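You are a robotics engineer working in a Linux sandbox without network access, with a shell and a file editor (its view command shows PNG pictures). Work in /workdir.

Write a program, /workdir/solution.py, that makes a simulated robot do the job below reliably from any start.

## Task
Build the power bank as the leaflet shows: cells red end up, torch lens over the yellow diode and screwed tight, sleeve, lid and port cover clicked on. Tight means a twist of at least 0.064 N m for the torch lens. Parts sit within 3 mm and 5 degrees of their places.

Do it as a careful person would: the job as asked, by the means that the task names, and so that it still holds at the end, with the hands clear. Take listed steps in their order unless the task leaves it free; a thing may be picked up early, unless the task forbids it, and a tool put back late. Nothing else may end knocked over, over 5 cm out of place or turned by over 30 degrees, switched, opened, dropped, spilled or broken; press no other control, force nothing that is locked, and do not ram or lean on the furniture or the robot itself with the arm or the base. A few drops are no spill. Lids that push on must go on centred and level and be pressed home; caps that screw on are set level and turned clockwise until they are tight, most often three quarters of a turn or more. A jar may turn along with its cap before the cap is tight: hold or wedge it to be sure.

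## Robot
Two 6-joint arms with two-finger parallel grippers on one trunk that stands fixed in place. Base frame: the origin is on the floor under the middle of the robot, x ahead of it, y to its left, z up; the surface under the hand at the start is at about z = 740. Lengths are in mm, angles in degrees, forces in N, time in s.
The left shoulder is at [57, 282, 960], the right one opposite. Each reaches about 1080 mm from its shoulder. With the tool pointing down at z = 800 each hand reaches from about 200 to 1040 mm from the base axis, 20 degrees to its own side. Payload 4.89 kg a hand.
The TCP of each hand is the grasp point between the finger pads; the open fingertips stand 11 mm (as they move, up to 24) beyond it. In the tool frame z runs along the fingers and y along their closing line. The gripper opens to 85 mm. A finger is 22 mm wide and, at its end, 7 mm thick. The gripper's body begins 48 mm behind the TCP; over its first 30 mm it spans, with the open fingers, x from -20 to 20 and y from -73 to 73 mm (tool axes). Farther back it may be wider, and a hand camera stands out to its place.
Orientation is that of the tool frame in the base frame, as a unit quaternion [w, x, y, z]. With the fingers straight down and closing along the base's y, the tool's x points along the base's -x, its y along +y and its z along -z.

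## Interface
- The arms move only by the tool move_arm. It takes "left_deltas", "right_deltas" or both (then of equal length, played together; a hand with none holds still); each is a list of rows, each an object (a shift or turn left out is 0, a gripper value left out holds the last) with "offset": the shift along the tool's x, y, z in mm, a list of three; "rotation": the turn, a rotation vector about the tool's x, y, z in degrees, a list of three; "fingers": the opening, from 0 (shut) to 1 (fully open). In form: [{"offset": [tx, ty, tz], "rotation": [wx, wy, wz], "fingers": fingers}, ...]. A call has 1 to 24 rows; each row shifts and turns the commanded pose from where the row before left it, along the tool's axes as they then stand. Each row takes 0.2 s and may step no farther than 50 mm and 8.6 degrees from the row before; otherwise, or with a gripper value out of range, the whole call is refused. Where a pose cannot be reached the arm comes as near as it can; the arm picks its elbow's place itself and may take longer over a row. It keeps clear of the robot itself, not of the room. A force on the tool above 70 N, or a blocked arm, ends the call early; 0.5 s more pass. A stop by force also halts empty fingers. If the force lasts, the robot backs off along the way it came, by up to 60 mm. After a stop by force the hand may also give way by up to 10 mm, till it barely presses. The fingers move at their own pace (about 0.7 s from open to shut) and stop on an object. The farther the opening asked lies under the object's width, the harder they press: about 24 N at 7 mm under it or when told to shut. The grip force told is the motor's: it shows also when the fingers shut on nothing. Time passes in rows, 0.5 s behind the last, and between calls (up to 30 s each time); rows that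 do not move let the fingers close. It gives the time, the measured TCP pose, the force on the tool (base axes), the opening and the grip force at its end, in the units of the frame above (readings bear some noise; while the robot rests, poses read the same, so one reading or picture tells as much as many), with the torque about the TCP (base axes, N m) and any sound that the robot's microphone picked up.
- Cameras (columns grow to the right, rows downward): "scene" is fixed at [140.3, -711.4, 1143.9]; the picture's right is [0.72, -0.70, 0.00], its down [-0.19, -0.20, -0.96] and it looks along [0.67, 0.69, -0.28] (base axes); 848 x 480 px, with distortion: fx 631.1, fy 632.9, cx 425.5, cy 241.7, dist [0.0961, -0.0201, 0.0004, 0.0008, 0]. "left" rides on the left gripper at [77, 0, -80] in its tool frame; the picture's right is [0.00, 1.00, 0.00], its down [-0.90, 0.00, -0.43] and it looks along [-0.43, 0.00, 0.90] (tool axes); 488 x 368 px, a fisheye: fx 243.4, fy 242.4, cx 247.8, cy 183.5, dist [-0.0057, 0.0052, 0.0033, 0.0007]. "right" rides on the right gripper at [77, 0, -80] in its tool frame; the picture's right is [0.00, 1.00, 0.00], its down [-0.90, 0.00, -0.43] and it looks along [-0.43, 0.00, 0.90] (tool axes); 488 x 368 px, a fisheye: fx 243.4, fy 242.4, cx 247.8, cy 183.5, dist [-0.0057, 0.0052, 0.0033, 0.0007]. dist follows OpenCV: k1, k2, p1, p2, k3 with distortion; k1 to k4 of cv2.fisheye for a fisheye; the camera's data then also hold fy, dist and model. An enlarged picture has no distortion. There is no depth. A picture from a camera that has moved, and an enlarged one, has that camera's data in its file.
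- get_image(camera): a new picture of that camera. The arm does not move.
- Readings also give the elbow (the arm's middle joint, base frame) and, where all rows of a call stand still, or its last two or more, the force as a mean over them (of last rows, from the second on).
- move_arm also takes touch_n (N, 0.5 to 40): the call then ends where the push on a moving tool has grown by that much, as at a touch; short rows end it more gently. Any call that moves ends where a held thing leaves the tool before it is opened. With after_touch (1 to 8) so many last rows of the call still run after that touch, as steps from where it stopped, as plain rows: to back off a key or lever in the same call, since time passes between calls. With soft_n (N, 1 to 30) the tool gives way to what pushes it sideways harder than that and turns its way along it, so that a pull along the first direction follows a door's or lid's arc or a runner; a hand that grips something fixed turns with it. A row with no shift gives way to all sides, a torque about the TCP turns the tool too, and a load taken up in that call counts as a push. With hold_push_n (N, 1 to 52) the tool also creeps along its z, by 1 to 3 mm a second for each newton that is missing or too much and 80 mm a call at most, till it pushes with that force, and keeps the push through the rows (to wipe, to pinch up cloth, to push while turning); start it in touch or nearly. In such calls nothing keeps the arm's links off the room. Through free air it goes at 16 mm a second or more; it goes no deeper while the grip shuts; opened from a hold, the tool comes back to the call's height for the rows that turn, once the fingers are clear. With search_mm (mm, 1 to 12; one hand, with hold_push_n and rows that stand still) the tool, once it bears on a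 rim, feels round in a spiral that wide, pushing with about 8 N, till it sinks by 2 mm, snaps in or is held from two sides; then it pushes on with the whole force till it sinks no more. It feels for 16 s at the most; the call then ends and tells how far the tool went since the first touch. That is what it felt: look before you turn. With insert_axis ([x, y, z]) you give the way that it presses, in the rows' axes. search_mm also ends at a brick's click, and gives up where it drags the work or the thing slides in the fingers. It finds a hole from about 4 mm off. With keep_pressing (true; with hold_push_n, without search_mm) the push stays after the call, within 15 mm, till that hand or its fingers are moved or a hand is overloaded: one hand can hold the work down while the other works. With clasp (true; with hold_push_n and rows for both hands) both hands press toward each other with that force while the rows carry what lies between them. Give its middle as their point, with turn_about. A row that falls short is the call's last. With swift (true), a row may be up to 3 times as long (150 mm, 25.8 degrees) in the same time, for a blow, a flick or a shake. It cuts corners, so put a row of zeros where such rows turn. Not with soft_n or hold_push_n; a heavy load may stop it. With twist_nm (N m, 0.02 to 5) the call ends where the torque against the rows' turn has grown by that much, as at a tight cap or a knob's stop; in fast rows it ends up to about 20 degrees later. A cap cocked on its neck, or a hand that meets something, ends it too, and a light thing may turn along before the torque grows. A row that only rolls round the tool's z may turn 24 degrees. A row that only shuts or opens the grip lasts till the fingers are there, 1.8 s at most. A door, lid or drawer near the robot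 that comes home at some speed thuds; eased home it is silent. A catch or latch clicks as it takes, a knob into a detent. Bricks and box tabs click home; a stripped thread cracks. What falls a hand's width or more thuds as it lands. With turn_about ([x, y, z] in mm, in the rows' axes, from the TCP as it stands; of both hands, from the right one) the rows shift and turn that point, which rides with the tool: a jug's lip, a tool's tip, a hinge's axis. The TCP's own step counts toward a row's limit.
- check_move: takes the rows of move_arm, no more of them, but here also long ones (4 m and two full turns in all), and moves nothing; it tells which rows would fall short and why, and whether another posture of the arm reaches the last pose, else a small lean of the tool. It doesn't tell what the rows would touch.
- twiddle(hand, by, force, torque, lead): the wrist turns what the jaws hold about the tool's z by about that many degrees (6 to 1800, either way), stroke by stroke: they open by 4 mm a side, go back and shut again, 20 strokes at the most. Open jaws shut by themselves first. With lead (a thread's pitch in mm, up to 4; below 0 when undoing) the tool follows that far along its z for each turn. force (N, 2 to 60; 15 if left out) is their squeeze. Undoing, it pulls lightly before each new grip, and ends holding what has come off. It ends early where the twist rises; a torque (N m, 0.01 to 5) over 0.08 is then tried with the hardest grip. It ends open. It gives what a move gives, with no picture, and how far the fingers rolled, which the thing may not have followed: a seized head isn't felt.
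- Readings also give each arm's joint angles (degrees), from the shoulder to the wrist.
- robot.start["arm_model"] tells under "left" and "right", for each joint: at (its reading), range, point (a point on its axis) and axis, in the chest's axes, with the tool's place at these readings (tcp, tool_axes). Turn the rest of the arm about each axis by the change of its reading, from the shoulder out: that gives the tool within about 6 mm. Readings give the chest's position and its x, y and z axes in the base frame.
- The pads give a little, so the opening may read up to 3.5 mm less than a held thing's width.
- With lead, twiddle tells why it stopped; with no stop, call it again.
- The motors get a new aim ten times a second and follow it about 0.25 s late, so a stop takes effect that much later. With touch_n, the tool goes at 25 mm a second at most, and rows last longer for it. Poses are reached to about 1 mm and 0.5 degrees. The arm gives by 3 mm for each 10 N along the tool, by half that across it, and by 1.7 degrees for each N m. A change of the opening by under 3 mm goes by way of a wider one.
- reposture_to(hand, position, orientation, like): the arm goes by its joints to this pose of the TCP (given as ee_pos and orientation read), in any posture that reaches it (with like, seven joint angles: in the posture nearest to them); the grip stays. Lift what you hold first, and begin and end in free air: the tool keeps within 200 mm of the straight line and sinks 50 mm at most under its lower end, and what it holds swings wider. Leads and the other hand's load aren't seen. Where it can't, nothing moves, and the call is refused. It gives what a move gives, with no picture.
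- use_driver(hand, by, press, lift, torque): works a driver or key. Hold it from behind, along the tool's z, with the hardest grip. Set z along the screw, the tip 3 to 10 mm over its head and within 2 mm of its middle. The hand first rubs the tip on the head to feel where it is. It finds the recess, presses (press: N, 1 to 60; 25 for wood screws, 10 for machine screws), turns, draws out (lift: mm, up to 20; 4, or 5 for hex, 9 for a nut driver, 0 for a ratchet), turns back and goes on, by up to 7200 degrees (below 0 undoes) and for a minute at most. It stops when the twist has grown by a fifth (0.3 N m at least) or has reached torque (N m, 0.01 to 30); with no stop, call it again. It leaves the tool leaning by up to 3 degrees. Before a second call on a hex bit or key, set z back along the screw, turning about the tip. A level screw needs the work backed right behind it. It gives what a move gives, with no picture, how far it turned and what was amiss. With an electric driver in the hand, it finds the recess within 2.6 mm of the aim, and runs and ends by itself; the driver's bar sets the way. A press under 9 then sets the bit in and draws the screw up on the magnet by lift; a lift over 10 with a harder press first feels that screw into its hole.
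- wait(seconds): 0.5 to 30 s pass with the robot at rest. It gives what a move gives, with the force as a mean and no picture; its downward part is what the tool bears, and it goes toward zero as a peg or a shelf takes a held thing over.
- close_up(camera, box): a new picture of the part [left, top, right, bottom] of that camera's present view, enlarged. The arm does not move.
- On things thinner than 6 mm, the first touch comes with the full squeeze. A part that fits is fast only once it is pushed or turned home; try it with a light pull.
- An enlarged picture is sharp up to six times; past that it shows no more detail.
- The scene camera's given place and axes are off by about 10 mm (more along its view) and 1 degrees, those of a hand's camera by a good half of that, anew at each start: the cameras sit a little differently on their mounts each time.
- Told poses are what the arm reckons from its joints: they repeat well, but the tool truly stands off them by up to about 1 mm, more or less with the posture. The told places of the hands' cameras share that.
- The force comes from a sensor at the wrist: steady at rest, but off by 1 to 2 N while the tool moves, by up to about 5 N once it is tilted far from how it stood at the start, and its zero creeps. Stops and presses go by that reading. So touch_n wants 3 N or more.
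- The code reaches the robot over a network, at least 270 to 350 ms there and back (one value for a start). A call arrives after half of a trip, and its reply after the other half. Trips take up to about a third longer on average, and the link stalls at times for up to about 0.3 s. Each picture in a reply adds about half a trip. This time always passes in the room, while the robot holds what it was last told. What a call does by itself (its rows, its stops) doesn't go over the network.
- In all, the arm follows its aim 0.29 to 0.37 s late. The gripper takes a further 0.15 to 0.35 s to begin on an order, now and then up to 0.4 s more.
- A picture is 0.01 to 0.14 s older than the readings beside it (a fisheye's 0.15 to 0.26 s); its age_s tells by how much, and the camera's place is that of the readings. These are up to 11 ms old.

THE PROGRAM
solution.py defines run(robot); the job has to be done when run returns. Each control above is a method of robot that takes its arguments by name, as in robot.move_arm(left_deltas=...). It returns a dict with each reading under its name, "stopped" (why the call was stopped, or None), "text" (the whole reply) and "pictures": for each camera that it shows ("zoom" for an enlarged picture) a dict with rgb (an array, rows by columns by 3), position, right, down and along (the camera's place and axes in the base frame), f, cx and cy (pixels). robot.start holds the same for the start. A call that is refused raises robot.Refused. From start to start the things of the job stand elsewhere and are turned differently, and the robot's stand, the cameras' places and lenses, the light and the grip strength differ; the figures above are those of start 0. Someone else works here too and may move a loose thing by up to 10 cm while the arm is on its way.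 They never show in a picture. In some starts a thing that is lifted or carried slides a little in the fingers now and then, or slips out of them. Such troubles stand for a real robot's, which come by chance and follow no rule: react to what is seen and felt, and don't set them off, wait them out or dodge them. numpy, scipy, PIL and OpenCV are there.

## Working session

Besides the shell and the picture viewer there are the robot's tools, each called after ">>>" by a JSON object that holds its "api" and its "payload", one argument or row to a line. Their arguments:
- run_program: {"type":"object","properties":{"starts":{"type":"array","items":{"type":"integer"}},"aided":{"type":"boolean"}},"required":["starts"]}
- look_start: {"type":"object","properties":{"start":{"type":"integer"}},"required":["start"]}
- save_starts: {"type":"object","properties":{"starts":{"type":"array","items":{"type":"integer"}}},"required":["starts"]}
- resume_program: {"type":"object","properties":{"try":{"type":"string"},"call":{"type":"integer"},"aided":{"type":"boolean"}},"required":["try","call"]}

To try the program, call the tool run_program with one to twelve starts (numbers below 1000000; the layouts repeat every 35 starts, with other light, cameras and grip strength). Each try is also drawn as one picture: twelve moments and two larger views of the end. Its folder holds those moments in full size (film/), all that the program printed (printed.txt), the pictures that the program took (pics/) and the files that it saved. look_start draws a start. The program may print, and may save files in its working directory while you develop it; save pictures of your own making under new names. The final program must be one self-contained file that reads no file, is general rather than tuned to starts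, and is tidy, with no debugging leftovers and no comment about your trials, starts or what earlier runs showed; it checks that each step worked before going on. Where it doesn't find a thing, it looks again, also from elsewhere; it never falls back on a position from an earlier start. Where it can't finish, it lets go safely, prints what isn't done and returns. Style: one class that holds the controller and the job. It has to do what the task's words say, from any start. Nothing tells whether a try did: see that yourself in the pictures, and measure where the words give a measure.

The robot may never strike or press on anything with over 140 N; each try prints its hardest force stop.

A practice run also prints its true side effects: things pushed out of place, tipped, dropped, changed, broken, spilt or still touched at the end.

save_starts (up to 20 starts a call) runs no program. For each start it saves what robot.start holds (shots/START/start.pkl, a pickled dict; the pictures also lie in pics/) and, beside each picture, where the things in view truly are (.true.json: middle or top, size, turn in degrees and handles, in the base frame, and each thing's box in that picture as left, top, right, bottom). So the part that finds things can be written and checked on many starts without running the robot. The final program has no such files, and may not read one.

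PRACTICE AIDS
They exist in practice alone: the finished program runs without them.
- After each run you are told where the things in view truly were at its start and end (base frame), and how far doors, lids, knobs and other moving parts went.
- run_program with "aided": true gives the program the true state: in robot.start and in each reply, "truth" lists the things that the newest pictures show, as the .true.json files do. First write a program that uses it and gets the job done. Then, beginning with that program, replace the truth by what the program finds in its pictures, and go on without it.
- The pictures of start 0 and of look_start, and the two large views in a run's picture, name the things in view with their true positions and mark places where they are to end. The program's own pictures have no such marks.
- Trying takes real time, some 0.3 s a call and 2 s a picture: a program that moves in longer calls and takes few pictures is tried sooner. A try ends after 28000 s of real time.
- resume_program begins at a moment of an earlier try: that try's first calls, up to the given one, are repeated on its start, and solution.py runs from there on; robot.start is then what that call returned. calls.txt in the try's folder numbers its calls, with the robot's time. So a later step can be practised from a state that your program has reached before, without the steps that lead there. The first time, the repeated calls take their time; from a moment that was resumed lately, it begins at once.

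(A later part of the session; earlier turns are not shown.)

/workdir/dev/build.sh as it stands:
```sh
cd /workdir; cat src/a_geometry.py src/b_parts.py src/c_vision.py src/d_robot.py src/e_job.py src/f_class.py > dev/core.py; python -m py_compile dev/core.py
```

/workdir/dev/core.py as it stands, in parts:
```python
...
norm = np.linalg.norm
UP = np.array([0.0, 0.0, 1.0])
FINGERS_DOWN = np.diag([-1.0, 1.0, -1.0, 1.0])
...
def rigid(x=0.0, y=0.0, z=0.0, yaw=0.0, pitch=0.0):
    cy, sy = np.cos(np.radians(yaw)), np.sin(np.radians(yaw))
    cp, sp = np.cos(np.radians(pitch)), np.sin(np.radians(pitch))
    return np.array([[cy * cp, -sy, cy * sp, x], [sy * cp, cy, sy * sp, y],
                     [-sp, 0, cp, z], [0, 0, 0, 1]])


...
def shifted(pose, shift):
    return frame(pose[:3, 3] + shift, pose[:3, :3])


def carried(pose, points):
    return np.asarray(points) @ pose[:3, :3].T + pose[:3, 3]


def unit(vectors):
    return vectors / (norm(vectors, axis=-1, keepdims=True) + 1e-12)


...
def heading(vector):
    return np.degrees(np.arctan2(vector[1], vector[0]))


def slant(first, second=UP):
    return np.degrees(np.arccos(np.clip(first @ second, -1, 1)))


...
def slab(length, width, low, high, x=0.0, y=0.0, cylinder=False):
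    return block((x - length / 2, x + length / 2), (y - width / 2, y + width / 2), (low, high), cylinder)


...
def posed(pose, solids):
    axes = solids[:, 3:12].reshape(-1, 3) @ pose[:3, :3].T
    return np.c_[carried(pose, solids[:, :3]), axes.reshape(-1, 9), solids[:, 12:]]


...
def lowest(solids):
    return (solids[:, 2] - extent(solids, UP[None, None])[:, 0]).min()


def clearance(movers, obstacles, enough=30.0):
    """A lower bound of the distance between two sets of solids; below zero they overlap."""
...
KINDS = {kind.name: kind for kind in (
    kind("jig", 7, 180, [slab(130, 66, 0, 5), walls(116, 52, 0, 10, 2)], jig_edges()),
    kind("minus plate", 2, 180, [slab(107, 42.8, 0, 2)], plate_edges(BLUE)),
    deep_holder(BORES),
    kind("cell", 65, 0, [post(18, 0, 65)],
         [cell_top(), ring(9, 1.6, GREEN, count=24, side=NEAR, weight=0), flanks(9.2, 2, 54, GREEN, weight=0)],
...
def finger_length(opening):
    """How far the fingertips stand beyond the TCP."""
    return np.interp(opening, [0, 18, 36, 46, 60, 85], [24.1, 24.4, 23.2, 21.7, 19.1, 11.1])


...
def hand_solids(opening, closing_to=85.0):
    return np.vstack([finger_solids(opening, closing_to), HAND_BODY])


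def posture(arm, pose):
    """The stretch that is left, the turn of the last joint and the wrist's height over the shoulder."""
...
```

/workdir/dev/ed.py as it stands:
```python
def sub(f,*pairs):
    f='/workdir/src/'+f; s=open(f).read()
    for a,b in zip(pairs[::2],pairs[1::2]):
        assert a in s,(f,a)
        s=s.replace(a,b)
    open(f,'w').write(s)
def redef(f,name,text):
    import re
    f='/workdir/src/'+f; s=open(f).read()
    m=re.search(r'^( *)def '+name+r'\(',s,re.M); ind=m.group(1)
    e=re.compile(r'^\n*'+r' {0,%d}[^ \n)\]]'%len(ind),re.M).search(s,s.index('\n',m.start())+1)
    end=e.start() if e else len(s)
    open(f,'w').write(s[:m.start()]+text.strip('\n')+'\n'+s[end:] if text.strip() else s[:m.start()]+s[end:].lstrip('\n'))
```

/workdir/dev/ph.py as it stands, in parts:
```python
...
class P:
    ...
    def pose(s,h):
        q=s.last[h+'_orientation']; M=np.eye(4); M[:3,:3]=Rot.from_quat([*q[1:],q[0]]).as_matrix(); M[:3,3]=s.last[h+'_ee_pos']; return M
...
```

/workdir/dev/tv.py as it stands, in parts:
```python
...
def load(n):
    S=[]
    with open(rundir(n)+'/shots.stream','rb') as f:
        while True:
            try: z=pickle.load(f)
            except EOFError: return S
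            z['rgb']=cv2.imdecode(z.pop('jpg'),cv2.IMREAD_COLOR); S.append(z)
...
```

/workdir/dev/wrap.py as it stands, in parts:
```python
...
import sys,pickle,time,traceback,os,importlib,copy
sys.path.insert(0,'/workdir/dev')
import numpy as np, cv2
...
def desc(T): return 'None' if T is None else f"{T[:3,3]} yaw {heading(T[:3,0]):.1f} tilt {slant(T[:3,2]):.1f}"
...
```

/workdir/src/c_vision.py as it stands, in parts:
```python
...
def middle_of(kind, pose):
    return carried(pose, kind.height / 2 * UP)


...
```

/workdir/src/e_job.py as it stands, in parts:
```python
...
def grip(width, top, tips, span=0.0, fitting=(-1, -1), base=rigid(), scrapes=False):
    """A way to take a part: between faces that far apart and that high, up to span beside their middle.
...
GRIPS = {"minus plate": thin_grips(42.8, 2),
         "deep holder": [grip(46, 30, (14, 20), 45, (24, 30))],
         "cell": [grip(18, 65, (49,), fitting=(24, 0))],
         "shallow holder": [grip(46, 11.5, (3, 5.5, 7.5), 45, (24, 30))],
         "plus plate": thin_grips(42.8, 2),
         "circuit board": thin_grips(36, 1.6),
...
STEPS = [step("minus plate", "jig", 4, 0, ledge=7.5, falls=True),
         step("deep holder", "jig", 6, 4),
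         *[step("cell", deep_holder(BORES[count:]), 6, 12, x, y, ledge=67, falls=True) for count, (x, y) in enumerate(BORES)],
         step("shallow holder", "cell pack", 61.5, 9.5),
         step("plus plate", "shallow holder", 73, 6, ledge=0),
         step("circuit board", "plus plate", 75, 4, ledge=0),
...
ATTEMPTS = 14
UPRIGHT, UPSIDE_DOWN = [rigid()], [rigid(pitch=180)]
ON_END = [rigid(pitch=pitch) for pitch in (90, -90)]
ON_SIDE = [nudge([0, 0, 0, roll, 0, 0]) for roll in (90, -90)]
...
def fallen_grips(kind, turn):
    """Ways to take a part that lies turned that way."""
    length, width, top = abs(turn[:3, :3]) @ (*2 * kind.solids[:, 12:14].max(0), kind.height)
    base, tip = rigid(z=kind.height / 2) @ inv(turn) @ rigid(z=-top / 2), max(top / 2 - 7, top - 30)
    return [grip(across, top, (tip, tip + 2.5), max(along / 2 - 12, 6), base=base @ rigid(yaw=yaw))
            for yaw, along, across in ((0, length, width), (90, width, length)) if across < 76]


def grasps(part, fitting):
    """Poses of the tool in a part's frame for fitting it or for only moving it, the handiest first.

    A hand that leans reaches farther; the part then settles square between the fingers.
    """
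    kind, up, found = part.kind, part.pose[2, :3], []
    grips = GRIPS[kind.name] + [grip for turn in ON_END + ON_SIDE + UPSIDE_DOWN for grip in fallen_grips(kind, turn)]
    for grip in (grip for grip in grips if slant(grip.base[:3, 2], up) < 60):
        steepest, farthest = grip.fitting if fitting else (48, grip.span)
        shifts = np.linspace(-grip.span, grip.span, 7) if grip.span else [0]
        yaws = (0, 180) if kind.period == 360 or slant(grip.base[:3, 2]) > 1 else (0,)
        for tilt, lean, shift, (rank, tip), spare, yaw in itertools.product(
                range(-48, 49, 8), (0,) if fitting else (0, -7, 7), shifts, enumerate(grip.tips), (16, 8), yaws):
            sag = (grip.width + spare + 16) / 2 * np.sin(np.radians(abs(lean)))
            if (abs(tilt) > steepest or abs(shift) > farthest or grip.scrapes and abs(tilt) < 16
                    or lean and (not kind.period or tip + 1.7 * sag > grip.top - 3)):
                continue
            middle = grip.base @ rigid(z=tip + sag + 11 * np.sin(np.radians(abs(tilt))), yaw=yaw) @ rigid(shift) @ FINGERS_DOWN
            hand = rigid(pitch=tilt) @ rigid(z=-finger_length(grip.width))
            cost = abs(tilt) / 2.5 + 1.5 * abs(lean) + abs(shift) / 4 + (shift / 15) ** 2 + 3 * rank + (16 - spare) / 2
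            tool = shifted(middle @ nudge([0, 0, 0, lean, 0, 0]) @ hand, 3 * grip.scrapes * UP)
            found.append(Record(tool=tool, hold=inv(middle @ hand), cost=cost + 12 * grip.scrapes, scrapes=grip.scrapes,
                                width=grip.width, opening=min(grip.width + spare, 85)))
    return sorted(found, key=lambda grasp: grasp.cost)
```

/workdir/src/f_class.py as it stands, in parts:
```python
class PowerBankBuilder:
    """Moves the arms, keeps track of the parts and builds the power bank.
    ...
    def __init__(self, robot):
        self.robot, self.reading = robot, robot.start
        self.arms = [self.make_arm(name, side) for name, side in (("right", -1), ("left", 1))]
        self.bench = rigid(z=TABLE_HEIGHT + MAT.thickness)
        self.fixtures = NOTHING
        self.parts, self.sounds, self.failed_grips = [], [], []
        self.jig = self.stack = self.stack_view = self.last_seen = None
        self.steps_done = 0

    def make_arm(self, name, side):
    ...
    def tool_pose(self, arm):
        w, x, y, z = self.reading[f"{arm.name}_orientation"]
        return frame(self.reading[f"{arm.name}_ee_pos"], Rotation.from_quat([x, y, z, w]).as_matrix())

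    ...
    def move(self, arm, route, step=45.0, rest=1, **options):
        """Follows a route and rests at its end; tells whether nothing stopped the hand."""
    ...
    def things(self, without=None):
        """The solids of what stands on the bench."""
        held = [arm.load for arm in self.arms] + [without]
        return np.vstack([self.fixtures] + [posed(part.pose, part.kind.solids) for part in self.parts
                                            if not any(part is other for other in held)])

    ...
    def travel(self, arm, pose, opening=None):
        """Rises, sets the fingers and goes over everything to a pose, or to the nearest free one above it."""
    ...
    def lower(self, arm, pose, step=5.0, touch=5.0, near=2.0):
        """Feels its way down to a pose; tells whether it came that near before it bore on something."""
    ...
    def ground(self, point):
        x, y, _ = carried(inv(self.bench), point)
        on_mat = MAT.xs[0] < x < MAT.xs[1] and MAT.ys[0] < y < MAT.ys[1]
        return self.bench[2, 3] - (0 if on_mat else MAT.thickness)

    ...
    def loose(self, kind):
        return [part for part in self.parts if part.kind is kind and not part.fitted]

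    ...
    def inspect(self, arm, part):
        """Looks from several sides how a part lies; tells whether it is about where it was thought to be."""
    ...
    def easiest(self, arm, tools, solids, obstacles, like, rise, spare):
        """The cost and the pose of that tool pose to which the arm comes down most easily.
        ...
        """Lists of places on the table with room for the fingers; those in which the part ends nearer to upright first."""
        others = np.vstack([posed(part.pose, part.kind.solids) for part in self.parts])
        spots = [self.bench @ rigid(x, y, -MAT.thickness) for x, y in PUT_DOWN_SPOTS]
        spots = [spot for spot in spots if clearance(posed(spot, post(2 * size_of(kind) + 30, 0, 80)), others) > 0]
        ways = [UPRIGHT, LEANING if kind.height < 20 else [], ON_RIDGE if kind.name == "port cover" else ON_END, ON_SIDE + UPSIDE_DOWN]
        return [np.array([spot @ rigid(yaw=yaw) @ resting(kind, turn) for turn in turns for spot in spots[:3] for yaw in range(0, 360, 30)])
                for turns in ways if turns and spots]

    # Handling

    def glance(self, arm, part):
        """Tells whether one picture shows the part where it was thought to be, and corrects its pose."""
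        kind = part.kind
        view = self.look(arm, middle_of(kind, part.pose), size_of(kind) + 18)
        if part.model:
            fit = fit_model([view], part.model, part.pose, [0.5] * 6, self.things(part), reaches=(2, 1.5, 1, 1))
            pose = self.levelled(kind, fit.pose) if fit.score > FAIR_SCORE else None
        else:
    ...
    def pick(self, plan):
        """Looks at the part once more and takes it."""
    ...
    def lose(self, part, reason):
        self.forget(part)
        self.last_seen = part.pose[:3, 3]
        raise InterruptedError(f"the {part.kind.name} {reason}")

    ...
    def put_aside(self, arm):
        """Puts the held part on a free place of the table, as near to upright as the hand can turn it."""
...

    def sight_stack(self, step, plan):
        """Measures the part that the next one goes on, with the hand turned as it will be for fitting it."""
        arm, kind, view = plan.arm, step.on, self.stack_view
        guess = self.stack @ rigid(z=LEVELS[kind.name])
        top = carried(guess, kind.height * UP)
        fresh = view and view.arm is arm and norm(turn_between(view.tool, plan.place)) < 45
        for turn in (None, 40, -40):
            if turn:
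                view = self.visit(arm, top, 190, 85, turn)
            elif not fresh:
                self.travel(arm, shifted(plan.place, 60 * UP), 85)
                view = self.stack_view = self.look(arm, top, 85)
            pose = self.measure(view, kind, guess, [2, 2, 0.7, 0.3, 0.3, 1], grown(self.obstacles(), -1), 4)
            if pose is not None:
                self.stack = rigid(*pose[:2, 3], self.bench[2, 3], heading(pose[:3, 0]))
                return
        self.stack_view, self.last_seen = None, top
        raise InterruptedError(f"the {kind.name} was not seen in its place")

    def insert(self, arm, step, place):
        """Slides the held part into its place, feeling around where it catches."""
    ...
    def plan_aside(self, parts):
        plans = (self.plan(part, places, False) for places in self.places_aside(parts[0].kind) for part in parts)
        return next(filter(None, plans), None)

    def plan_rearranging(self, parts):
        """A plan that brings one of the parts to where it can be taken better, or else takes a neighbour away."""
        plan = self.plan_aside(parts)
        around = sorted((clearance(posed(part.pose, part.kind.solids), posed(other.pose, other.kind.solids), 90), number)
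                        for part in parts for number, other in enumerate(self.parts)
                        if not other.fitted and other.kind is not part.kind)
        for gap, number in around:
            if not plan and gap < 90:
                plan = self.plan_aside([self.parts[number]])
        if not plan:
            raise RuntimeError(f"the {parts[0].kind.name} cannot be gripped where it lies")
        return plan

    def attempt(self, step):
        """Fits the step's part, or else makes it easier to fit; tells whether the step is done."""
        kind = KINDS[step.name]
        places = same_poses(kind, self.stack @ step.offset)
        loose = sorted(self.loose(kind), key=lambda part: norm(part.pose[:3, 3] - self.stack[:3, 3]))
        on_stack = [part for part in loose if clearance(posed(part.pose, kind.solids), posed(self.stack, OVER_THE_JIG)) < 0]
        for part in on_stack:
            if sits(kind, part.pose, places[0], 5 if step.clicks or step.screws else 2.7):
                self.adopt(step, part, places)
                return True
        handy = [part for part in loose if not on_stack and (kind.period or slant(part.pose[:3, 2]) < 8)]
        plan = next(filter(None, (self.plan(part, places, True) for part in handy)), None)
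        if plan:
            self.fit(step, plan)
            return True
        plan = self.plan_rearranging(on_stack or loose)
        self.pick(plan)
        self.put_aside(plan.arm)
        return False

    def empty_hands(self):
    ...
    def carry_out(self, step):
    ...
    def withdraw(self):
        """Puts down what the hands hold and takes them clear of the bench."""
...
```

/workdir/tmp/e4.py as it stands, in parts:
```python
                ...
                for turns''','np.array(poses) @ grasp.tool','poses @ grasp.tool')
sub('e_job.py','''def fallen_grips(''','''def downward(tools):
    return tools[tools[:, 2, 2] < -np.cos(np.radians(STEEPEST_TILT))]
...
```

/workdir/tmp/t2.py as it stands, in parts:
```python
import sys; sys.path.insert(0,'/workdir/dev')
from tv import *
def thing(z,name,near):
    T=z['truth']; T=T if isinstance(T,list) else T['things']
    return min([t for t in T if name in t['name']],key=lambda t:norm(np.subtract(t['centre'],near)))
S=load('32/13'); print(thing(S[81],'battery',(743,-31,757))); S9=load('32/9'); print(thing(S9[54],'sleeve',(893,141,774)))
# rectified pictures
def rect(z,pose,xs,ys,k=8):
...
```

```bash
cd /workdir; cat > tmp/e1.py <<'EOF'
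import sys; sys.path.insert(0,'/workdir/dev')
from ed import *
sub('f_class.py','''    # Handling
''','''    def ways_out(self, part):
        """Level shifts that bring a part into the open without meeting anything, the shortest first."""
        solids, others = posed(part.pose, part.kind.solids), self.things(part)
        middle = middle_of(part.kind, part.pose)
        for distance, angle in itertools.product((30, 55, 85, 125), range(0, 360, 15)):
            shift = distance * rigid(yaw=angle)[:3, 0]
            way = np.vstack([posed(rigid(*share * shift[:2], 2), solids) for share in np.linspace(0.1, 1, 10)])
            if (self.ground(middle + shift) == self.ground(middle) and clearance(way, others) > -2
                    and clearance(posed(rigid(*shift), solids), others) > 15):
                yield shift

    def plan_dragging(self, part, place):
        """How the shut fingers can drag a flat part into its place, if that is near, or else into the open."""
        kind, middle = part.kind, middle_of(part.kind, part.pose)
        if not kind.period or kind.height > 30 or abs(part.pose[2, 2]) < 0.8:
            return None
        top = shifted(part.pose, middle - part.pose[:3, 3] + kind.height / 2 / abs(part.pose[2, 2]) * UP)
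        length, width = kind.solids[:, 12:14].max(0)
        home = (middle_of(kind, place) - middle) * (1, 1, 0)
        for shift in [home] if norm(home) < 15 else self.ways_out(part):
            obstacles = np.vstack([posed(rigid(*-share * shift), self.things(part)) for share in (0, 0.25, 0.5, 0.75, 1)])
            for x, y in sorted(itertools.product((0, -0.35, 0.35, -0.7, 0.7), (0, -0.5, 0.5)), key=norm):
                tools = [rigid(*carried(top, (x * length, y * width, 0)), yaw) @ FINGERS_DOWN @ rigid(pitch=tilt)
                         @ rigid(z=-finger_length(0)) for yaw in range(0, 360, 15) for tilt in (0, -12, 12)]
                for arm in sorted(self.arms, key=lambda arm: norm(middle - arm.base)):
                    reachable = [tool for tool in tools if posture(arm, shifted(tool, shift)).slack > 4]
                    _, tool = self.easiest(arm, np.reshape(reachable, (-1, 4, 4)), hand_solids(0), obstacles, None, 20, 4)
                    if tool is not None:
                        return Record(part=part, arm=arm, tool=tool, shift=shift)
        return None

    # Handling
''','''    def sight_stack(self''','''    def drag(self, plan):
        arm, part = plan.arm, plan.part
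        self.failed_grips.append(plan.tool)
        self.travel(arm, plan.tool, 1)
        self.lower(arm, shifted(plan.tool, 8 * UP))
        self.lower(arm, shifted(plan.tool, -10 * UP), 1.5, 3, near=30)
        self.move(arm, [shifted(arm.aim, plan.shift)], step=3, hold_push_n=6)
        arm.aim, part.pose = self.tool_pose(arm), shifted(part.pose, plan.shift)
        if not self.inspect(arm, part):
            self.lose(part, "did not follow the fingers")

    def sight_stack(self''')
redef('f_class.py','plan_rearranging','''
    def rearrange(self, parts, place):
        """Brings one of the parts to where it can be taken better, or else takes a neighbour away."""
        plan = self.plan_aside(parts)
        dragging = not plan and next(filter(None, (self.plan_dragging(part, place) for part in parts)), None)
        if dragging:
            self.drag(dragging)
            return
        around = sorted((clearance(posed(part.pose, part.kind.solids), posed(other.pose, other.kind.solids), 90), number)
                        for part in parts for number, other in enumerate(self.parts)
                        if not other.fitted and other.kind is not part.kind)
        for gap, number in around:
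            if not plan and gap < 90:
                plan = self.plan_aside([self.parts[number]])
        if not plan:
            raise RuntimeError(f"the {parts[0].kind.name} cannot be gripped where it lies")
        self.pick(plan)
        self.put_aside(plan.arm)
''')
sub('f_class.py','''        plan = self.plan_rearranging(on_stack or loose)
        self.pick(plan)
        self.put_aside(plan.arm)
        return False
''','''        self.rearrange(on_stack or loose, places[0])
        return False
''')
EOF
python tmp/e1.py; sh dev/build.sh; cat > tmp/t1.py <<'EOF'
import sys,pickle,time; sys.path.insert(0,'/workdir/dev')
import wrap; from wrap import *
for f,name in (('037_start21/states/90','minus plate'),('037_start17/states/338','plus plate')):
    b=core.PowerBankBuilder.__new__(core.PowerBankBuilder); vars(b).update(pickle.load(open(f'/workdir/runs/{f}.pkl','rb')))
    for p in b.parts: p.kind=KINDS[p.kind.name]
    part=b.loose(KINDS[name])[0]; print(desc(part.pose),desc(b.stack)); t=time.time()
    p=b.plan_dragging(part,b.stack@STEPS[b.steps_done].offset)
    print(p and (p.arm.name,desc(p.tool),p.shift),time.time()-t)
EOF
OMP_NUM_THREADS=1 python tmp/t1.py
```

```text
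[ 814.03 -111.6   754.26] yaw 75.2 tilt 17.5 [865.35 -45.07 748.  ] yaw -89.9 tilt 0.0
None 0.052938222885131836
[907.69 -42.06 753.6 ] yaw 89.8 tilt 14.8 [863.58 -44.56 748.  ] yaw -90.6 tilt 0.0
None 5.516678333282471
```

```bash
cd /workdir; cat >> tmp/t1.py <<'EOF'
    solids, others = posed(part.pose, part.kind.solids), b.things(part)
    print('now',clearance(solids,others),[ (p.kind.name,round(clearance(solids,posed(p.pose,p.kind.solids),60))) for p in b.parts if p is not part and clearance(solids,posed(p.pose,p.kind.solids),60)<60], clearance(solids,b.fixtures))
    for d in (30,55,85,125):
        print(d,[(a,round(clearance(np.vstack([posed(rigid(*s*sh[:2],2),solids) for s in np.linspace(.1,1,10)]),others),1),round(clearance(posed(rigid(*sh),solids),others))) for a in range(0,360,30) for sh in [d*rigid(yaw=a)[:3,0]]])
EOF
OMP_NUM_THREADS=1 python tmp/t1.py; tail -5 runs/037_start21/log.txt; cd dev; grep -n "INSPECT" ../runs/037_start21/log.txt | head; grep -n INSPECT ../runs/037_start17/log.txt | tail -3
```

```text
[ 814.03 -111.6   754.26] yaw 75.2 tilt 17.5 [865.35 -45.07 748.  ] yaw -89.9 tilt 0.0
None 0.1218557357788086
now -1.140800299548184 [('jig', 0), ('deep holder', 48), ('shallow holder', -1)] 3.0743220998971807
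30 [(0, np.float64(-8.0), -10), (30, np.float64(-6.2), -8), (60, np.float64(-2.8), -5), (90, np.float64(1.0), 0), (120, np.float64(1.4), 7), (150, np.float64(0.5), 7), (180, np.float64(-5.2), -6), (210, np.float64(-6.2), -7), (240, np.float64(-5.4), -3), (270, np.float64(-1.5), -3), (300, np.float64(-5.6), -7), (330, np.float64(-7.9), -10)]
55 [(0, np.float64(-9.8), -10), (30, np.float64(-8.2), -9), (60, np.float64(-6.6), -9), (90, np.float64(1.2), 0), (120, np.float64(1.9), 9), (150, np.float64(-0.7), 1), (180, np.float64(-5.2), -3), (210, np.float64(-6.2), -7), (240, np.float64(-6.2), -5), (270, np.float64(-3.4), -5), (300, np.float64(-9.8), -12), (330, np.float64(-9.8), -10)]
85 [(0, np.float64(-9.8), -5), (30, np.float64(-8.2), -10), (60, np.float64(-8.2), -7), (90, np.float64(1.4), 1), (120, np.float64(-2.1), 0), (150, np.float64(-9.4), -8), (180, np.float64(-9.5), -8), (210, np.float64(-6.2), -1), (240, np.float64(-6.2), -8), (270, np.float64(-5.7), -8), (300, np.float64(-9.8), -7), (330, np.float64(-9.8), -5)]
125 [(0, np.float64(-9.8), -7), (30, np.float64(-8.2), -5), (60, np.float64(-8.2), -10), (90, np.float64(-5.0), -5), (120, np.float64(-7.9), -6), (150, np.float64(-15.0), -14), (180, np.float64(-16.0), -14), (210, np.float64(-6.2), 11), (240, np.float64(-6.2), -3), (270, np.float64(-5.9), -8), (300, np.float64(-9.8), -7), (330, np.float64(-9.8), -7)]
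[907.69 -42.06 753.6 ] yaw 89.8 tilt 14.8 [863.58 -44.56 748.  ] yaw -90.6 tilt 0.0
None 8.0046706199646
now -0.7147510309293548 [('jig', 0), ('lid', 30), ('deep holder', -1), ('circuit board', 55), ('cell', 4), ('cell', 3), ('cell', 4), ('cell', 4), ('cell', 4), ('cell', 27), ('cell', 27), ('cell', 26), ('cell', 26), ('cell', 25), ('minus plate', 4), ('shallow holder', 48)] 30.0
30 [(0, np.float64(2.3), 21), (30, np.float64(1.9), 15), (60, np.float64(0.8), 4), (90, np.float64(-0.7), -1), (120, np.float64(-9.3), -7), (150, np.float64(-9.3), -7), (180, np.float64(-9.3), -7), (210, np.float64(-9.3), -7), (240, np.float64(-9.3), -7), (270, np.float64(-0.7), -1), (300, np.float64(0.8), 7), (330, np.float64(1.9), 17)]
55 [(0, np.float64(3.6), 30), (30, np.float64(2.7), 3), (60, np.float64(-8.2), -8), (90, np.float64(-9.5), -8), (120, np.float64(-9.3), -7), (150, np.float64(-9.3), -10), (180, np.float64(-9.3), -5), (210, np.float64(-9.3), -10), (240, np.float64(-9.3), -7), (270, np.float64(-0.7), -1), (300, np.float64(2.0), 7), (330, np.float64(3.4), 27)]
85 [(0, np.float64(6.0), 10), (30, np.float64(0.5), 19), (60, np.float64(-8.0), -6), (90, np.float64(-9.5), -8), (120, np.float64(-9.3), -10), (150, np.float64(-9.3), -7), (180, np.float64(-9.3), -5), (210, np.float64(-9.3), -7), (240, np.float64(-9.4), -10), (270, np.float64(-6.0), -7), (300, np.float64(-1.9), -2), (330, np.float64(4.9), 17)]
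125 [(0, np.float64(-19.8), -21), (30, np.float64(-6.8), -8), (60, np.float64(-8.1), 11), (90, np.float64(-9.5), -8), (120, np.float64(-9.3), -5), (150, np.float64(-9.3), -9), (180, np.float64(-9.3), 26), (210, np.float64(-9.3), 4), (240, np.float64(-9.4), -7), (270, np.float64(-5.9), -7), (300, np.float64(-1.0), 6), (330, np.float64(-7.0), -8)]
    plan aside90 minus plate [ 814.03 -111.6   754.26] yaw 75.2 tilt 17.5 0.3s None
    plan aside90 minus plate [ 814.03 -111.6   754.26] yaw 75.2 tilt 17.5 0.0s None
    TROUBLE the minus plate cannot be gripped where it lies
115 t362/322 r withdraw>travel n17 at [459.9, -399.9, 1019.7] F [0.6, -0.1, 0.1] Tz 0.0 w 49.7  
116 t364/322 l withdraw>travel n5 at [460.6, 400.0, 1019.5] F [0.7, -0.1, 0.6] Tz 0.0 w 85.2  
117:    INSPECT minus plate pics 26 from [ 757.69 -199.96  759.01] -> True [ 758.46 -200.03  756.17] yaw 91.0 tilt 0.6 sc 1.00 vis 1.00 (0, 50) [ 758.46 -200.03  756.17] yaw 91.0 tilt 0.6 | mid [ 758.5 -200.   757.2] true [758.0, -200.0, 757.0] -89.0 0 10s
145:    INSPECT minus plate pics 33 from [ 813.69 -111.37  754.81] -> True [ 814.03 -111.6   754.26] yaw 75.2 tilt 17.5 sc 1.00 vis 1.00 (0, 50) [ 814.03 -111.6   754.26] yaw 75.2 tilt 17.5 | mid [ 813.7 -111.5  755.2] true [814.0, -111.0, 755.0] -105.0 17 11s
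527:    INSPECT plus plate pics 104 from [950.38 -74.49 787.72] -> False [907.65 -63.34 753.39] yaw 89.8 tilt 14.3 sc 0.65 vis 0.75 (0, 50) False | mid [950.4 -74.5 787.7] true [908.0, -43.0, 754.0] -90.0 14 10s
539:    INSPECT plus plate pics 109 from [ 951.06 -113.15  786.92] -> False [926.42 -84.76 762.61] yaw -90.1 tilt 46.3 sc 0.13 vis 1.00 (0, 50) False | mid [ 951.1 -113.2  786.9] true [908.0, -43.0, 754.0] -90.0 14 7s
554:    INSPECT plus plate pics 115 from [909.69 -37.65 750.31] -> True [907.69 -42.06 753.6 ] yaw 89.8 tilt 14.8 sc 0.99 vis 0.64 (0, 50) [907.69 -42.06 753.6 ] yaw 89.8 tilt 14.8 | mid [907.9 -42.1 754.6] true [908.0, -43.0, 754.0] -90.0 14 14s
```

```bash
cd /workdir; cat > tmp/e1.py <<'EOF'
import sys; sys.path.insert(0,'/workdir/dev')
from ed import *
redef('f_class.py','ways_out','''
    def ways_out(self, part):
        """Level shifts that bring a part, without meeting anything, to where the fingers have room; the shortest first."""
        kind, others, middle = part.kind, self.things(part), middle_of(part.kind, part.pose)
        length, width = 2 * kind.solids[:, 12:14].max(0)
        for distance, angle in itertools.product((25, 40, 55, 75, 100, 125), range(0, 360, 15)):
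            shift = distance * rigid(yaw=angle)[:3, 0]
            way = np.vstack([posed(rigid(*share * shift[:2], 2) @ part.pose, kind.solids) for share in np.linspace(0.1, 1, 10)])
            end = rigid(*(middle + shift)[:2], self.ground(middle), heading(part.pose[:3, 0]))
            room = max(clearance(posed(end, np.vstack([slab(length, width, 0, 2), slab(24, width + 26, 0, 40, x * length)])), others)
                       for x in (-0.35, 0, 0.35))
            if self.ground(middle + shift) <= self.ground(middle) and clearance(way, others) > -2 and room > 1:
                yield shift
''')
redef('f_class.py','plan_dragging','''
    def plan_dragging(self, part, place):
        """How the shut fingers can drag a flat part into its place, if that is near, or else into the open."""
        kind, middle = part.kind, middle_of(part.kind, part.pose)
        if not kind.period or kind.height > 30 or abs(part.pose[2, 2]) < 0.8:
            return None
        length, width = kind.solids[:, 12:14].max(0)
        face = part.pose @ rigid(z=kind.height * (part.pose[2, 2] > 0))
        spots = [carried(face, (x * length, y * width, 0)) for x in (0, -0.35, 0.35, -0.7, 0.7) for y in (0, -0.7, 0.7)]
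        hands = [rigid(yaw=heading(face[:3, 0]) + yaw) @ FINGERS_DOWN @ rigid(pitch=tilt) @ rigid(z=-finger_length(0))
                 for yaw in range(0, 360, 45) for tilt in (0, -6, 6, -12, 12, -24, 24)]
        home = (middle_of(kind, place) - middle) * (1, 1, 0)
        for shift in [home] if norm(home) < 15 else itertools.islice(self.ways_out(part), 12):
            obstacles = np.vstack([posed(rigid(*-share * shift), self.things(part)) for share in np.linspace(0, 1, 4)])
            for spot, arm in itertools.product(spots, sorted(self.arms, key=lambda arm: norm(middle - arm.base))):
                tools = [shifted(hand, spot) for hand in hands if posture(arm, shifted(hand, spot + shift)).slack > 3]
                _, tool = self.easiest(arm, np.reshape(tools, (-1, 4, 4)), hand_solids(0), obstacles, None, 20, 3)
                if tool is not None:
                    return Record(part=part, arm=arm, tool=tool, shift=shift)
        return None
''')
EOF
python tmp/e1.py; sh dev/build.sh; head -8 tmp/t1.py > tmp/t2.py; OMP_NUM_THREADS=1 python tmp/t2.py
```

```text
[ 814.03 -111.6   754.26] yaw 75.2 tilt 17.5 [865.35 -45.07 748.  ] yaw -89.9 tilt 0.0
('right', '[ 803.98 -108.94  778.18] yaw 165.2 tilt 156.0', array([-21.65,  12.5 ,  -0.  ])) 0.0657956600189209
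[907.69 -42.06 753.6 ] yaw 89.8 tilt 14.8 [863.58 -44.56 748.  ] yaw -90.6 tilt 0.0
('right', '[917.67 -42.09 775.29] yaw 179.8 tilt 168.0', array([25.,  0., -0.])) 0.10948300361633301
```

```bash
cd /workdir; cat > tmp/e1.py <<'EOF'
import sys; sys.path.insert(0,'/workdir/dev')
from ed import *
sub('f_class.py','''dragging = not plan and next(''','''dragging = not plan and self.drags < 3 and next(''',
'''        self.failed_grips.append(plan.tool)
        self.travel(arm, plan.tool, 1)''','''        self.drags += 1
        self.travel(arm, plan.tool, 1)''',
'''        self.failed_grips = []
        for _ in range(ATTEMPTS)''','''        self.failed_grips, self.drags = [], 0
        for _ in range(ATTEMPTS)''',
'''        self.steps_done = 0
''','''        self.steps_done = self.drags = 0
''')
EOF
python tmp/e1.py; sh dev/build.sh; echo /workdir/runs/037_start21/states/90.pkl > dev/resume.txt; cat > dev/mode.py <<'EOF'
b.last_seen=None
try: b.carry_out(STEPS[b.steps_done])
finally: b.withdraw()
EOF
```

```text
(no output)
```

>>> {"api": "resume_program", "payload": {
  "try": "037_start21",
  "call": 90,
  "aided": true
}}

```text
start 21: the program ran to its end; ended at 528 s after 71 calls; force stops 0; side effects: none; picture: runs/038_start21/film.png
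truly, at the start (base frame, mm): minus plate middle [760.0, -200.0, 757.0], turned -90.0 degrees; deep cell holder middle [692.0, -68.0, 762.0], turned -5.0 degrees; battery cell middle [745.0, 255.0, 780.0], turned -90.0 degrees; battery cell middle [745.0, 213.0, 780.0], turned -43.0 degrees; battery cell middle [745.0, 171.0, 780.0], turned 4.0 degrees; battery cell middle [745.0, 129.0, 780.0], turned 51.0 degrees; battery cell middle [745.0, 87.0, 780.0], turned 98.0 degrees; battery cell middle [805.0, 255.0, 780.0], turned 145.0 degrees; battery cell middle [805.0, 213.0, 780.0], turned -168.0 degrees; battery cell middle [805.0, 171.0, 780.0], turned -121.0 degrees; battery cell middle [805.0, 129.0, 780.0], turned -74.0 degrees; battery cell middle [805.0, 87.0, 780.0], turned -27.0 degrees; shallow cell holder middle [842.0, -200.0, 758.0], turned -90.0 degrees; plus plate middle [842.0, -340.0, 757.0], turned -90.0 degrees; circuit board middle [925.0, -200.0, 760.0], turned -90.0 degrees; case sleeve middle [915.0, 240.0, 785.0], turned -90.0 degrees
truly, at the end (base frame, mm): minus plate middle [810.0, -109.0, 754.0], turned -103.0 degrees; deep cell holder middle [630.0, -304.0, 755.0], turned 0.0 degrees; battery cell middle [745.0, 255.0, 780.0], turned -90.0 degrees; battery cell middle [745.0, 213.0, 780.0], turned -43.0 degrees; battery cell middle [745.0, 171.0, 780.0], turned 4.0 degrees; battery cell middle [745.0, 129.0, 780.0], turned 51.0 degrees; battery cell middle [745.0, 87.0, 780.0], turned 98.0 degrees; battery cell middle [805.0, 255.0, 780.0], turned 145.0 degrees; battery cell middle [805.0, 213.0, 780.0], turned -168.0 degrees; battery cell middle [805.0, 171.0, 780.0], turned -121.0 degrees; battery cell middle [805.0, 129.0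, 780.0], turned -74.0 degrees; battery cell middle [805.0, 87.0, 780.0], turned -27.0 degrees; shallow cell holder middle [630.0, -174.0, 750.0], turned -151.0 degrees; plus plate middle [842.0, -340.0, 757.0], turned -90.0 degrees; circuit board middle [631.0, -44.0, 744.0], turned -150.0 degrees; case sleeve middle [915.0, 240.0, 785.0], turned -90.0 degrees
Traceback (most recent call last):
  File "/workdir/dev/wrap.py", line 107, in main
    mode=open('/workdir/dev/mode.py').read(); env=dict(globals(),b=b,spy=spy); exec(mode,env)
                                                                               ~~~~^^^^^^^^^^
  File "<string>", line 2, in <module>
  File "/workdir/dev/wrap.py", line 83, in carry_out
    s.save(); s.say(f'===== STEP {s.steps_done} {step.name} at call {s.robot.n} real {time.time()-s.robot.t0:.0f}'); super().carry_out(step)
                                                                                                                     ~~~~~~~~~~~~~~~~~^^^^^^
  File "/workdir/dev/core.py", line 1467, in carry_out
    if self.attempt(step):
       ~~~~~~~~~~~~^^^^^^
  File "/workdir/dev/wrap.py", line 86, in attempt
    try: return super().attempt(step)
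                ~~~~~~~~~~~~~~~^^^^^^
  File "/workdir/dev/core.py", line 1453, in attempt
    self.rearrange(on_stack or loose, places[0])
    ~~~~~~~~~~~~~~^^^^^^^^^^^^^^^^^^^^^^^^^^^^^^
  File "/workdir/dev/core.py", line 1434, in rearrange
    raise RuntimeError(f"the {parts[0].kind.name} cannot be gripped where it lies")
RuntimeError: the minus plate cannot be gripped where it lies
calls 161 pics 18 real s 274 cpu 71
```

```bash
cd /workdir; grep -v "plan \|pic#" runs/038_start21/log.txt | head -50 | cut -c1-260
```

```text
    ===== STEP 0 minus plate at call 90 real 0
    attempt at call 90
91 t268/12 r rearrange>drag>travel n24 at [803.8, -108.9, 858.7] F [0.3, -0.7, 0.1] Tz 0.03 w 0.0  
92 t270/13 r rearrange>drag>travel n2 at [804.5, -109.1, 856.5] F [-0.7, 0.0, 0.3] Tz 0.0 w 0.0  
93 t274/17 r rearrange>drag>lower n16 at [804.0, -108.5, 786.3] F [-0.4, 0.1, 0.4] Tz 0.0 w 0.0  
    lowered True off [0.02 0.44 0.12] [ 0.1  -0.   -0.16] slack 192
94 t276/20 r rearrange>drag>lower n13 at [803.8, -108.6, 779.3] F [0.2, -0.7, 1.0] Tz 0.05 w 0.0 TOUCH 
    lowered True off [-0.18  0.34 11.12] [ 0.1  -0.   -0.16] slack 192
95 t279/26 r rearrange>drag n10 at [788.7, -99.1, 774.2] F [4.4, -3.8, 7.8] Tz 0.01 w 0.0  
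96 t285/31 r inspect>visit>travel n19 at [801.4, -135.3, 886.5] F [0.0, -1.0, -0.2] Tz 0.01 w 84.7  
98 t289/35 r inspect>visit>travel n11 at [783.3, -94.5, 878.0] F [-0.1, -0.5, 0.8] Tz 0.01 w 84.7  
100 t293/39 r inspect>visit>travel n12 at [783.1, -102.7, 878.8] F [0.3, -0.2, 0.0] Tz 0.0 w 84.7  
102 t296/42 r inspect>visit>travel n11 at [789.1, -108.2, 879.9] F [-0.1, -0.5, -0.2] Tz 0.01 w 84.7  
104 t300/45 r inspect>visit>travel n11 at [770.8, -67.1, 889.8] F [0.3, -0.4, 0.5] Tz 0.03 w 84.7  
    INSPECT minus plate pics 0 from [792.09 -99.02 755.21] -> True [ 813.87 -111.47  754.13] yaw -104.9 tilt 17.5 sc 1.00 vis 1.00 (0, 50) [ 813.87 -111.47  754.13] yaw -104.9 tilt 17.5 | mid [ 813.6 -111.4  755.1] true [813.0, -111.0, 755.0] -105.0 17 12s
    attempt at call 105
106 t322/74 r rearrange>drag>travel n24 at [804.0, -108.4, 858.2] F [0.1, 0.5, 1.2] Tz -0.03 w 0.0  
107 t323/75 r rearrange>drag>travel n2 at [804.2, -108.7, 856.1] F [-0.6, -0.2, 0.7] Tz 0.02 w 0.0  
108 t328/78 r rearrange>drag>lower n16 at [804.2, -108.7, 785.5] F [-0.3, -0.8, 0.2] Tz 0.05 w 0.0  
    lowered True off [ 0.39  0.1  -0.56] [-0.17  0.27  0.08] slack 192
109 t330/81 r rearrange>drag>lower n13 at [804.2, -108.7, 779.5] F [-0.2, -0.4, 1.0] Tz 0.03 w 0.0 TOUCH 
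    lowered True off [ 0.39  0.1  11.44] [-0.17  0.27  0.08] slack 192
110 t333/88 r rearrange>drag n10 at [788.7, -99.2, 774.2] F [3.6, -4.6, 6.8] Tz 0.04 w 0.0  
111 t339/92 r inspect>visit>travel n19 at [800.0, -134.7, 886.0] F [0.2, -0.8, -0.8] Tz 0.01 w 85.2  
113 t342/94 r inspect>visit>travel n11 at [782.2, -93.9, 878.3] F [0.0, -0.6, 0.8] Tz 0.01 w 85.2  
115 t346/97 r inspect>visit>travel n12 at [782.2, -102.3, 879.1] F [0.5, -0.9, -0.2] Tz 0.03 w 85.2  
117 t350/100 r inspect>visit>travel n12 at [788.5, -107.3, 879.5] F [0.3, -0.7, -0.3] Tz 0.02 w 85.2  
119 t354/102 r inspect>visit>travel n11 at [769.8, -66.0, 889.9] F [0.7, -0.7, 0.8] Tz 0.0 w 85.2  
    INSPECT minus plate pics 5 from [791.93 -98.89 755.09] -> True [ 813.6  -111.27  754.44] yaw 75.1 tilt 17.5 sc 1.00 vis 1.00 (0, 50) [ 813.6  -111.27  754.44] yaw 75.1 tilt 17.5 | mid [ 813.3 -111.2  755.4] true [813.0, -111.0, 755.0] -105.0 17 16s
    attempt at call 120
121 t380/133 r rearrange>drag>travel n24 at [803.6, -108.4, 858.0] F [-0.6, 0.0, 0.8] Tz 0.01 w 0.0  
122 t381/134 r rearrange>drag>travel n2 at [803.4, -108.4, 855.7] F [0.1, -0.7, 0.5] Tz 0.04 w 0.0  
123 t386/136 r rearrange>drag>lower n16 at [803.3, -108.3, 785.3] F [-0.5, 0.2, -0.1] Tz 0.0 w 0.0  
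    lowered True off [-0.25  0.28 -1.06] [-0.13 -0.08  0.  ] slack 192
124 t388/138 r rearrange>drag>lower n13 at [803.3, -108.3, 779.1] F [-0.2, -0.9, 1.5] Tz 0.06 w 0.0 TOUCH 
    lowered True off [-0.25  0.28 10.74] [-0.13 -0.08  0.  ] slack 192
125 t391/143 r rearrange>drag n10 at [790.9, -93.7, 774.1] F [2.7, -5.0, 7.0] Tz 0.03 w 0.0  
126 t397/147 r inspect>visit>travel n19 at [804.4, -129.4, 887.3] F [0.5, -0.6, -0.1] Tz 0.01 w 85.2  
128 t401/150 r inspect>visit>travel n11 at [786.8, -88.3, 879.0] F [0.0, -0.4, -0.1] Tz 0.03 w 85.2  
130 t405/153 r inspect>visit>travel n12 at [786.5, -96.9, 878.8] F [0.1, -0.2, -0.2] Tz 0.02 w 85.2  
132 t408/156 r inspect>visit>travel n11 at [793.1, -102.1, 880.2] F [-0.2, -0.4, -0.4] Tz 0.02 w 85.2  
134 t412/159 r inspect>visit>travel n11 at [774.1, -60.9, 890.6] F [0.3, -1.1, 0.1] Tz 0.0 w 85.2  
    INSPECT minus plate pics 10 from [795.63 -93.51 755.39] -> True [ 813.68 -110.92  754.08] yaw -105.0 tilt 17.3 sc 1.00 vis 1.00 (0, 50) [ 813.68 -110.92  754.08] yaw -105.0 tilt 17.3 | mid [ 813.4 -110.8  755. ] true [813.0, -110.0, 755.0] -105.0 17 15s
    attempt at call 135
136 t434/190 r rearrange>pick>travel n10 at [841.5, -200.6, 847.8] F [-0.5, -1.0, 0.1] Tz 0.01 w 61.9  
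    detect shallow holder ['[ 842.25 -199.94  748.17] yaw 90.1 tilt 0.0 sc 1.00'] | mid [ 842.3 -199.9  753.9] true [842.0, -200.0, 758.0] -90.0 0
138 t440/195 r rearrange>pick>lower n17 at [842.5, -199.8, 772.9] F [-0.1, -0.4, 0.8] Tz 0.01 w 61.9  
    lowered True off [0.25 0.14 0.03] [-0.24 -0.23 -0.34] slack 113
139 t442/198 r rearrange>pick>grip n1 at [842.4, -199.8, 772.7] F [0.5, -1.0, 0.3] Tz 0.01 w 45.6  
140 t446/204 r rearrange>put_aside>travel n16 at [630.0, -173.3, 855.6] F [0.5, -0.9, -0.3] Tz 0.01 w 45.6  
```

```bash
cd /workdir; cat > tmp/e1.py <<'EOF'
import sys; sys.path.insert(0,'/workdir/dev')
from ed import *
sub('f_class.py','''for distance, angle in itertools.product((25, 40, 55, 75, 100, 125), range(0, 360, 15)):
            shift = distance * rigid(yaw=angle)[:3, 0]''','''for distance, skew, angle in itertools.product((25, 40, 55, 75, 100), (0, 12, -12), range(0, 360, 90)):
            shift = distance * rigid(yaw=heading(part.pose[:3, 0]) + angle + skew)[:3, 0]''')
redef('f_class.py','plan_dragging','''
    def plan_pushing(self, part, place):
        """How the shut fingers can push a flat part by its edge into its place, if that is near, or else into the open."""
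        kind, middle = part.kind, middle_of(part.kind, part.pose)
        if not kind.period or kind.height > 30 or abs(part.pose[2, 2]) < 0.8:
            return None
        home = (middle_of(kind, place) - middle) * (1, 1, 0)
        for shift in [home] if norm(home) < 15 else self.ways_out(part):
            ahead, stroke = unit(shift), shift + 8 * unit(shift)
            obstacles = np.vstack([posed(rigid(*-share * stroke), self.things(part)) for share in np.linspace(0, 1, 5)])
            depth = min(kind.solids[:, 12:14].max(0) / (abs(ahead @ part.pose[:3, :2]) + 1e-6))
            for aside, arm in itertools.product((0, 5, -5, 10, -10), self.arms):
                rim = aside * np.cross(UP, ahead) - depth * ahead
                rim = middle + rim - UP * (rim @ part.pose[:3, 2] / part.pose[2, 2] + kind.height / 2 + 2.5)
                spot = rim - 15 * ahead + UP * max(self.ground(middle) - rim[2], 0)
                tools = [rigid(*spot, heading(ahead) + yaw) @ FINGERS_DOWN @ rigid(pitch=tilt)
                         @ rigid(11 * np.sign(tilt), z=-finger_length(0)) for yaw in (90, -90) for tilt in (0, 8, -8, 16, -16, 24, -24)]
                tools = [tool for tool in tools if posture(arm, shifted(tool, stroke)).slack > 3]
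                _, tool = self.easiest(arm, np.reshape(tools, (-1, 4, 4)), hand_solids(0), obstacles, None, 20, 3)
                if tool is not None:
                    return Record(part=part, arm=arm, tool=tool, shift=shift, stroke=stroke)
        return None
''')
redef('f_class.py','drag','''
    def push(self, plan):
        arm, part = plan.arm, plan.part
        self.pushes += 1
        self.travel(arm, plan.tool, 1)
        if self.lower(arm, shifted(plan.tool, 3 * UP)):
            self.lower(arm, shifted(plan.tool, -2 * UP), 1, 3, near=10)
            self.move(arm, [shifted(arm.aim, plan.stroke)], step=4, touch_n=12)
            self.move(arm, [shifted(arm.aim, 4 * (UP - unit(plan.shift)))])
            part.pose = shifted(part.pose, plan.shift)
        if not self.inspect(arm, part):
            self.lose(part, "did not go where it was pushed")
''')
sub('f_class.py','dragging = not plan and self.drags < 3 and next(filter(None, (self.plan_dragging(','pushing = not plan and self.pushes < 4 and next(filter(None, (self.plan_pushing(',
'''        if dragging:
            self.drag(dragging)''','''        if pushing:
            self.push(pushing)''','self.drags','self.pushes')
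EOF
python tmp/e1.py; sh dev/build.sh; sed -i 's/plan_dragging/plan_pushing/' tmp/t2.py; cat >> tmp/t2.py <<'EOF'
    print(list(np.round(s) for s in b.ways_out(part)))
    if p: print(carried(p.tool,[(x,0,24) for x in (-11,11)]))
    b.parts=[q for q in b.parts if q.kind.name!='shallow holder']; p=b.plan_pushing(part,b.stack@STEPS[b.steps_done].offset)
    print(p and (p.arm.name,desc(p.tool),p.shift),time.time()-t)
    if p: print(carried(p.tool,[(x,0,24) for x in (-11,11)]))
EOF
OMP_NUM_THREADS=1 python tmp/t2.py
```

```text
[ 814.03 -111.6   754.26] yaw 75.2 tilt 17.5 [865.35 -45.07 748.  ] yaw -89.9 tilt 0.0
('right', '[ 847.71 -128.42  785.27] yaw -116.8 tilt 156.0', array([-22.31,  11.28,  -0.  ])) 0.036397695541381836
[array([-22.,  11.,  -0.]), array([-36.,  18.,  -0.]), array([-53.,  14.,  -0.]), array([-49.,  25.,  -0.])]
[[ 856.65 -110.74  767.82]
 [ 847.58 -128.68  758.87]]
('right', '[ 845.82 -132.15  784.98] yaw -116.8 tilt 164.0', array([-22.31,  11.28,  -0.  ])) 0.16760587692260742
[[ 847.61 -128.62  758.88]
 [ 838.07 -147.49  764.94]]
[907.69 -42.06 753.6 ] yaw 89.8 tilt 14.8 [863.58 -44.56 748.  ] yaw -90.6 tilt 0.0
None 1.3191518783569336
[array([25., -0., -0.]), array([24.,  5., -0.]), array([24., -5., -0.]), array([40., -0., -0.]), array([39.,  8., -0.]), array([39., -8., -0.]), array([55., -0., -0.]), array([ 11., -54.,  -0.]), array([54., 11., -0.]), array([ 54., -12.,  -0.]), array([75., -0., -0.]), array([73., 15., -0.]), array([ 73., -16.,  -0.])]
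None 2.5682125091552734
```

```bash
cd /workdir; cat > tmp/e1.py <<'EOF'
import sys; sys.path.insert(0,'/workdir/dev')
from ed import *
sub('f_class.py','''            room = max(clearance(posed(end, np.vstack([slab(length, width, 0, 2), slab(24, width + 26, 0, 40, x * length)])), others)
                       for x in (-0.35, 0, 0.35))
''','''            room = max(clearance(posed(end, slab(30, width + 28, 0, 40, x * length)), others) for x in (-0.35, 0, 0.35))
''')
redef('e_job.py','grasps','''
def grasps(part, fitting):
    """Poses of the tool in a part's frame for fitting it or for only moving it, the handiest first.

    A hand that leans reaches farther; the part then settles square between the fingers.
    """
    kind, up, found = part.kind, part.pose[2, :3], []
    grips = GRIPS[kind.name] + [grip for turn in ON_END + ON_SIDE + UPSIDE_DOWN for grip in fallen_grips(kind, turn)]
    if kind.height < 3 and 0.08 < abs(up[1]) < 0.5 and abs(up[0]) < 0.1:
        ground = rigid(*part.pose[:2, 3], lowest(posed(part.pose, kind.solids)), heading(part.pose[:3, 0]))
        grips.append(grip(grips[0].width, grips[0].top, (-0.6,), 42, base=inv(part.pose) @ ground, scrapes=True))
    for grip_ in (grip_ for grip_ in grips if slant(grip_.base[:3, 2], up) < 60):
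'''.rstrip()+'\n'+open('/workdir/src/e_job.py').read().split('''    for grip in (grip for grip in grips if slant(grip.base[:3, 2], up) < 60):\n''')[1])
EOF
cp -r src tmp/src_038; python tmp/e1.py; sed -n '/^def grasps/,$p' src/e_job.py
```

```text
def grasps(part, fitting):
    """Poses of the tool in a part's frame for fitting it or for only moving it, the handiest first.

    A hand that leans reaches farther; the part then settles square between the fingers.
    """
    kind, up, found = part.kind, part.pose[2, :3], []
    grips = GRIPS[kind.name] + [grip for turn in ON_END + ON_SIDE + UPSIDE_DOWN for grip in fallen_grips(kind, turn)]
    if kind.height < 3 and 0.08 < abs(up[1]) < 0.5 and abs(up[0]) < 0.1:
        ground = rigid(*part.pose[:2, 3], lowest(posed(part.pose, kind.solids)), heading(part.pose[:3, 0]))
        grips.append(grip(grips[0].width, grips[0].top, (-0.6,), 42, base=inv(part.pose) @ ground, scrapes=True))
    for grip_ in (grip_ for grip_ in grips if slant(grip_.base[:3, 2], up) < 60):
        steepest, farthest = grip.fitting if fitting else (48, grip.span)
        shifts = np.linspace(-grip.span, grip.span, 7) if grip.span else [0]
        yaws = (0, 180) if kind.period == 360 or slant(grip.base[:3, 2]) > 1 else (0,)
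        for tilt, lean, shift, (rank, tip), spare, yaw in itertools.product(
                range(-48, 49, 8), (0,) if fitting else (0, -7, 7), shifts, enumerate(grip.tips), (16, 8), yaws):
            sag = (grip.width + spare + 16) / 2 * np.sin(np.radians(abs(lean)))
            if (abs(tilt) > steepest or abs(shift) > farthest or grip.scrapes and abs(tilt) < 16
                    or lean and (not kind.period or tip + 1.7 * sag > grip.top - 3)):
                continue
            middle = grip.base @ rigid(z=tip + sag + 11 * np.sin(np.radians(abs(tilt))), yaw=yaw) @ rigid(shift) @ FINGERS_DOWN
            hand = rigid(pitch=tilt) @ rigid(z=-finger_length(grip.width))
            cost = abs(tilt) / 2.5 + 1.5 * abs(lean) + abs(shift) / 4 + (shift / 15) ** 2 + 3 * rank + (16 - spare) / 2
            tool = shifted(middle @ nudge([0, 0, 0, lean, 0, 0]) @ hand, 3 * grip.scrapes * UP)
            found.append(Record(tool=tool, hold=inv(middle @ hand), cost=cost + 12 * grip.scrapes, scrapes=grip.scrapes,
                                width=grip.width, opening=min(grip.width + spare, 85)))
    return sorted(found, key=lambda grasp: grasp.cost)
```

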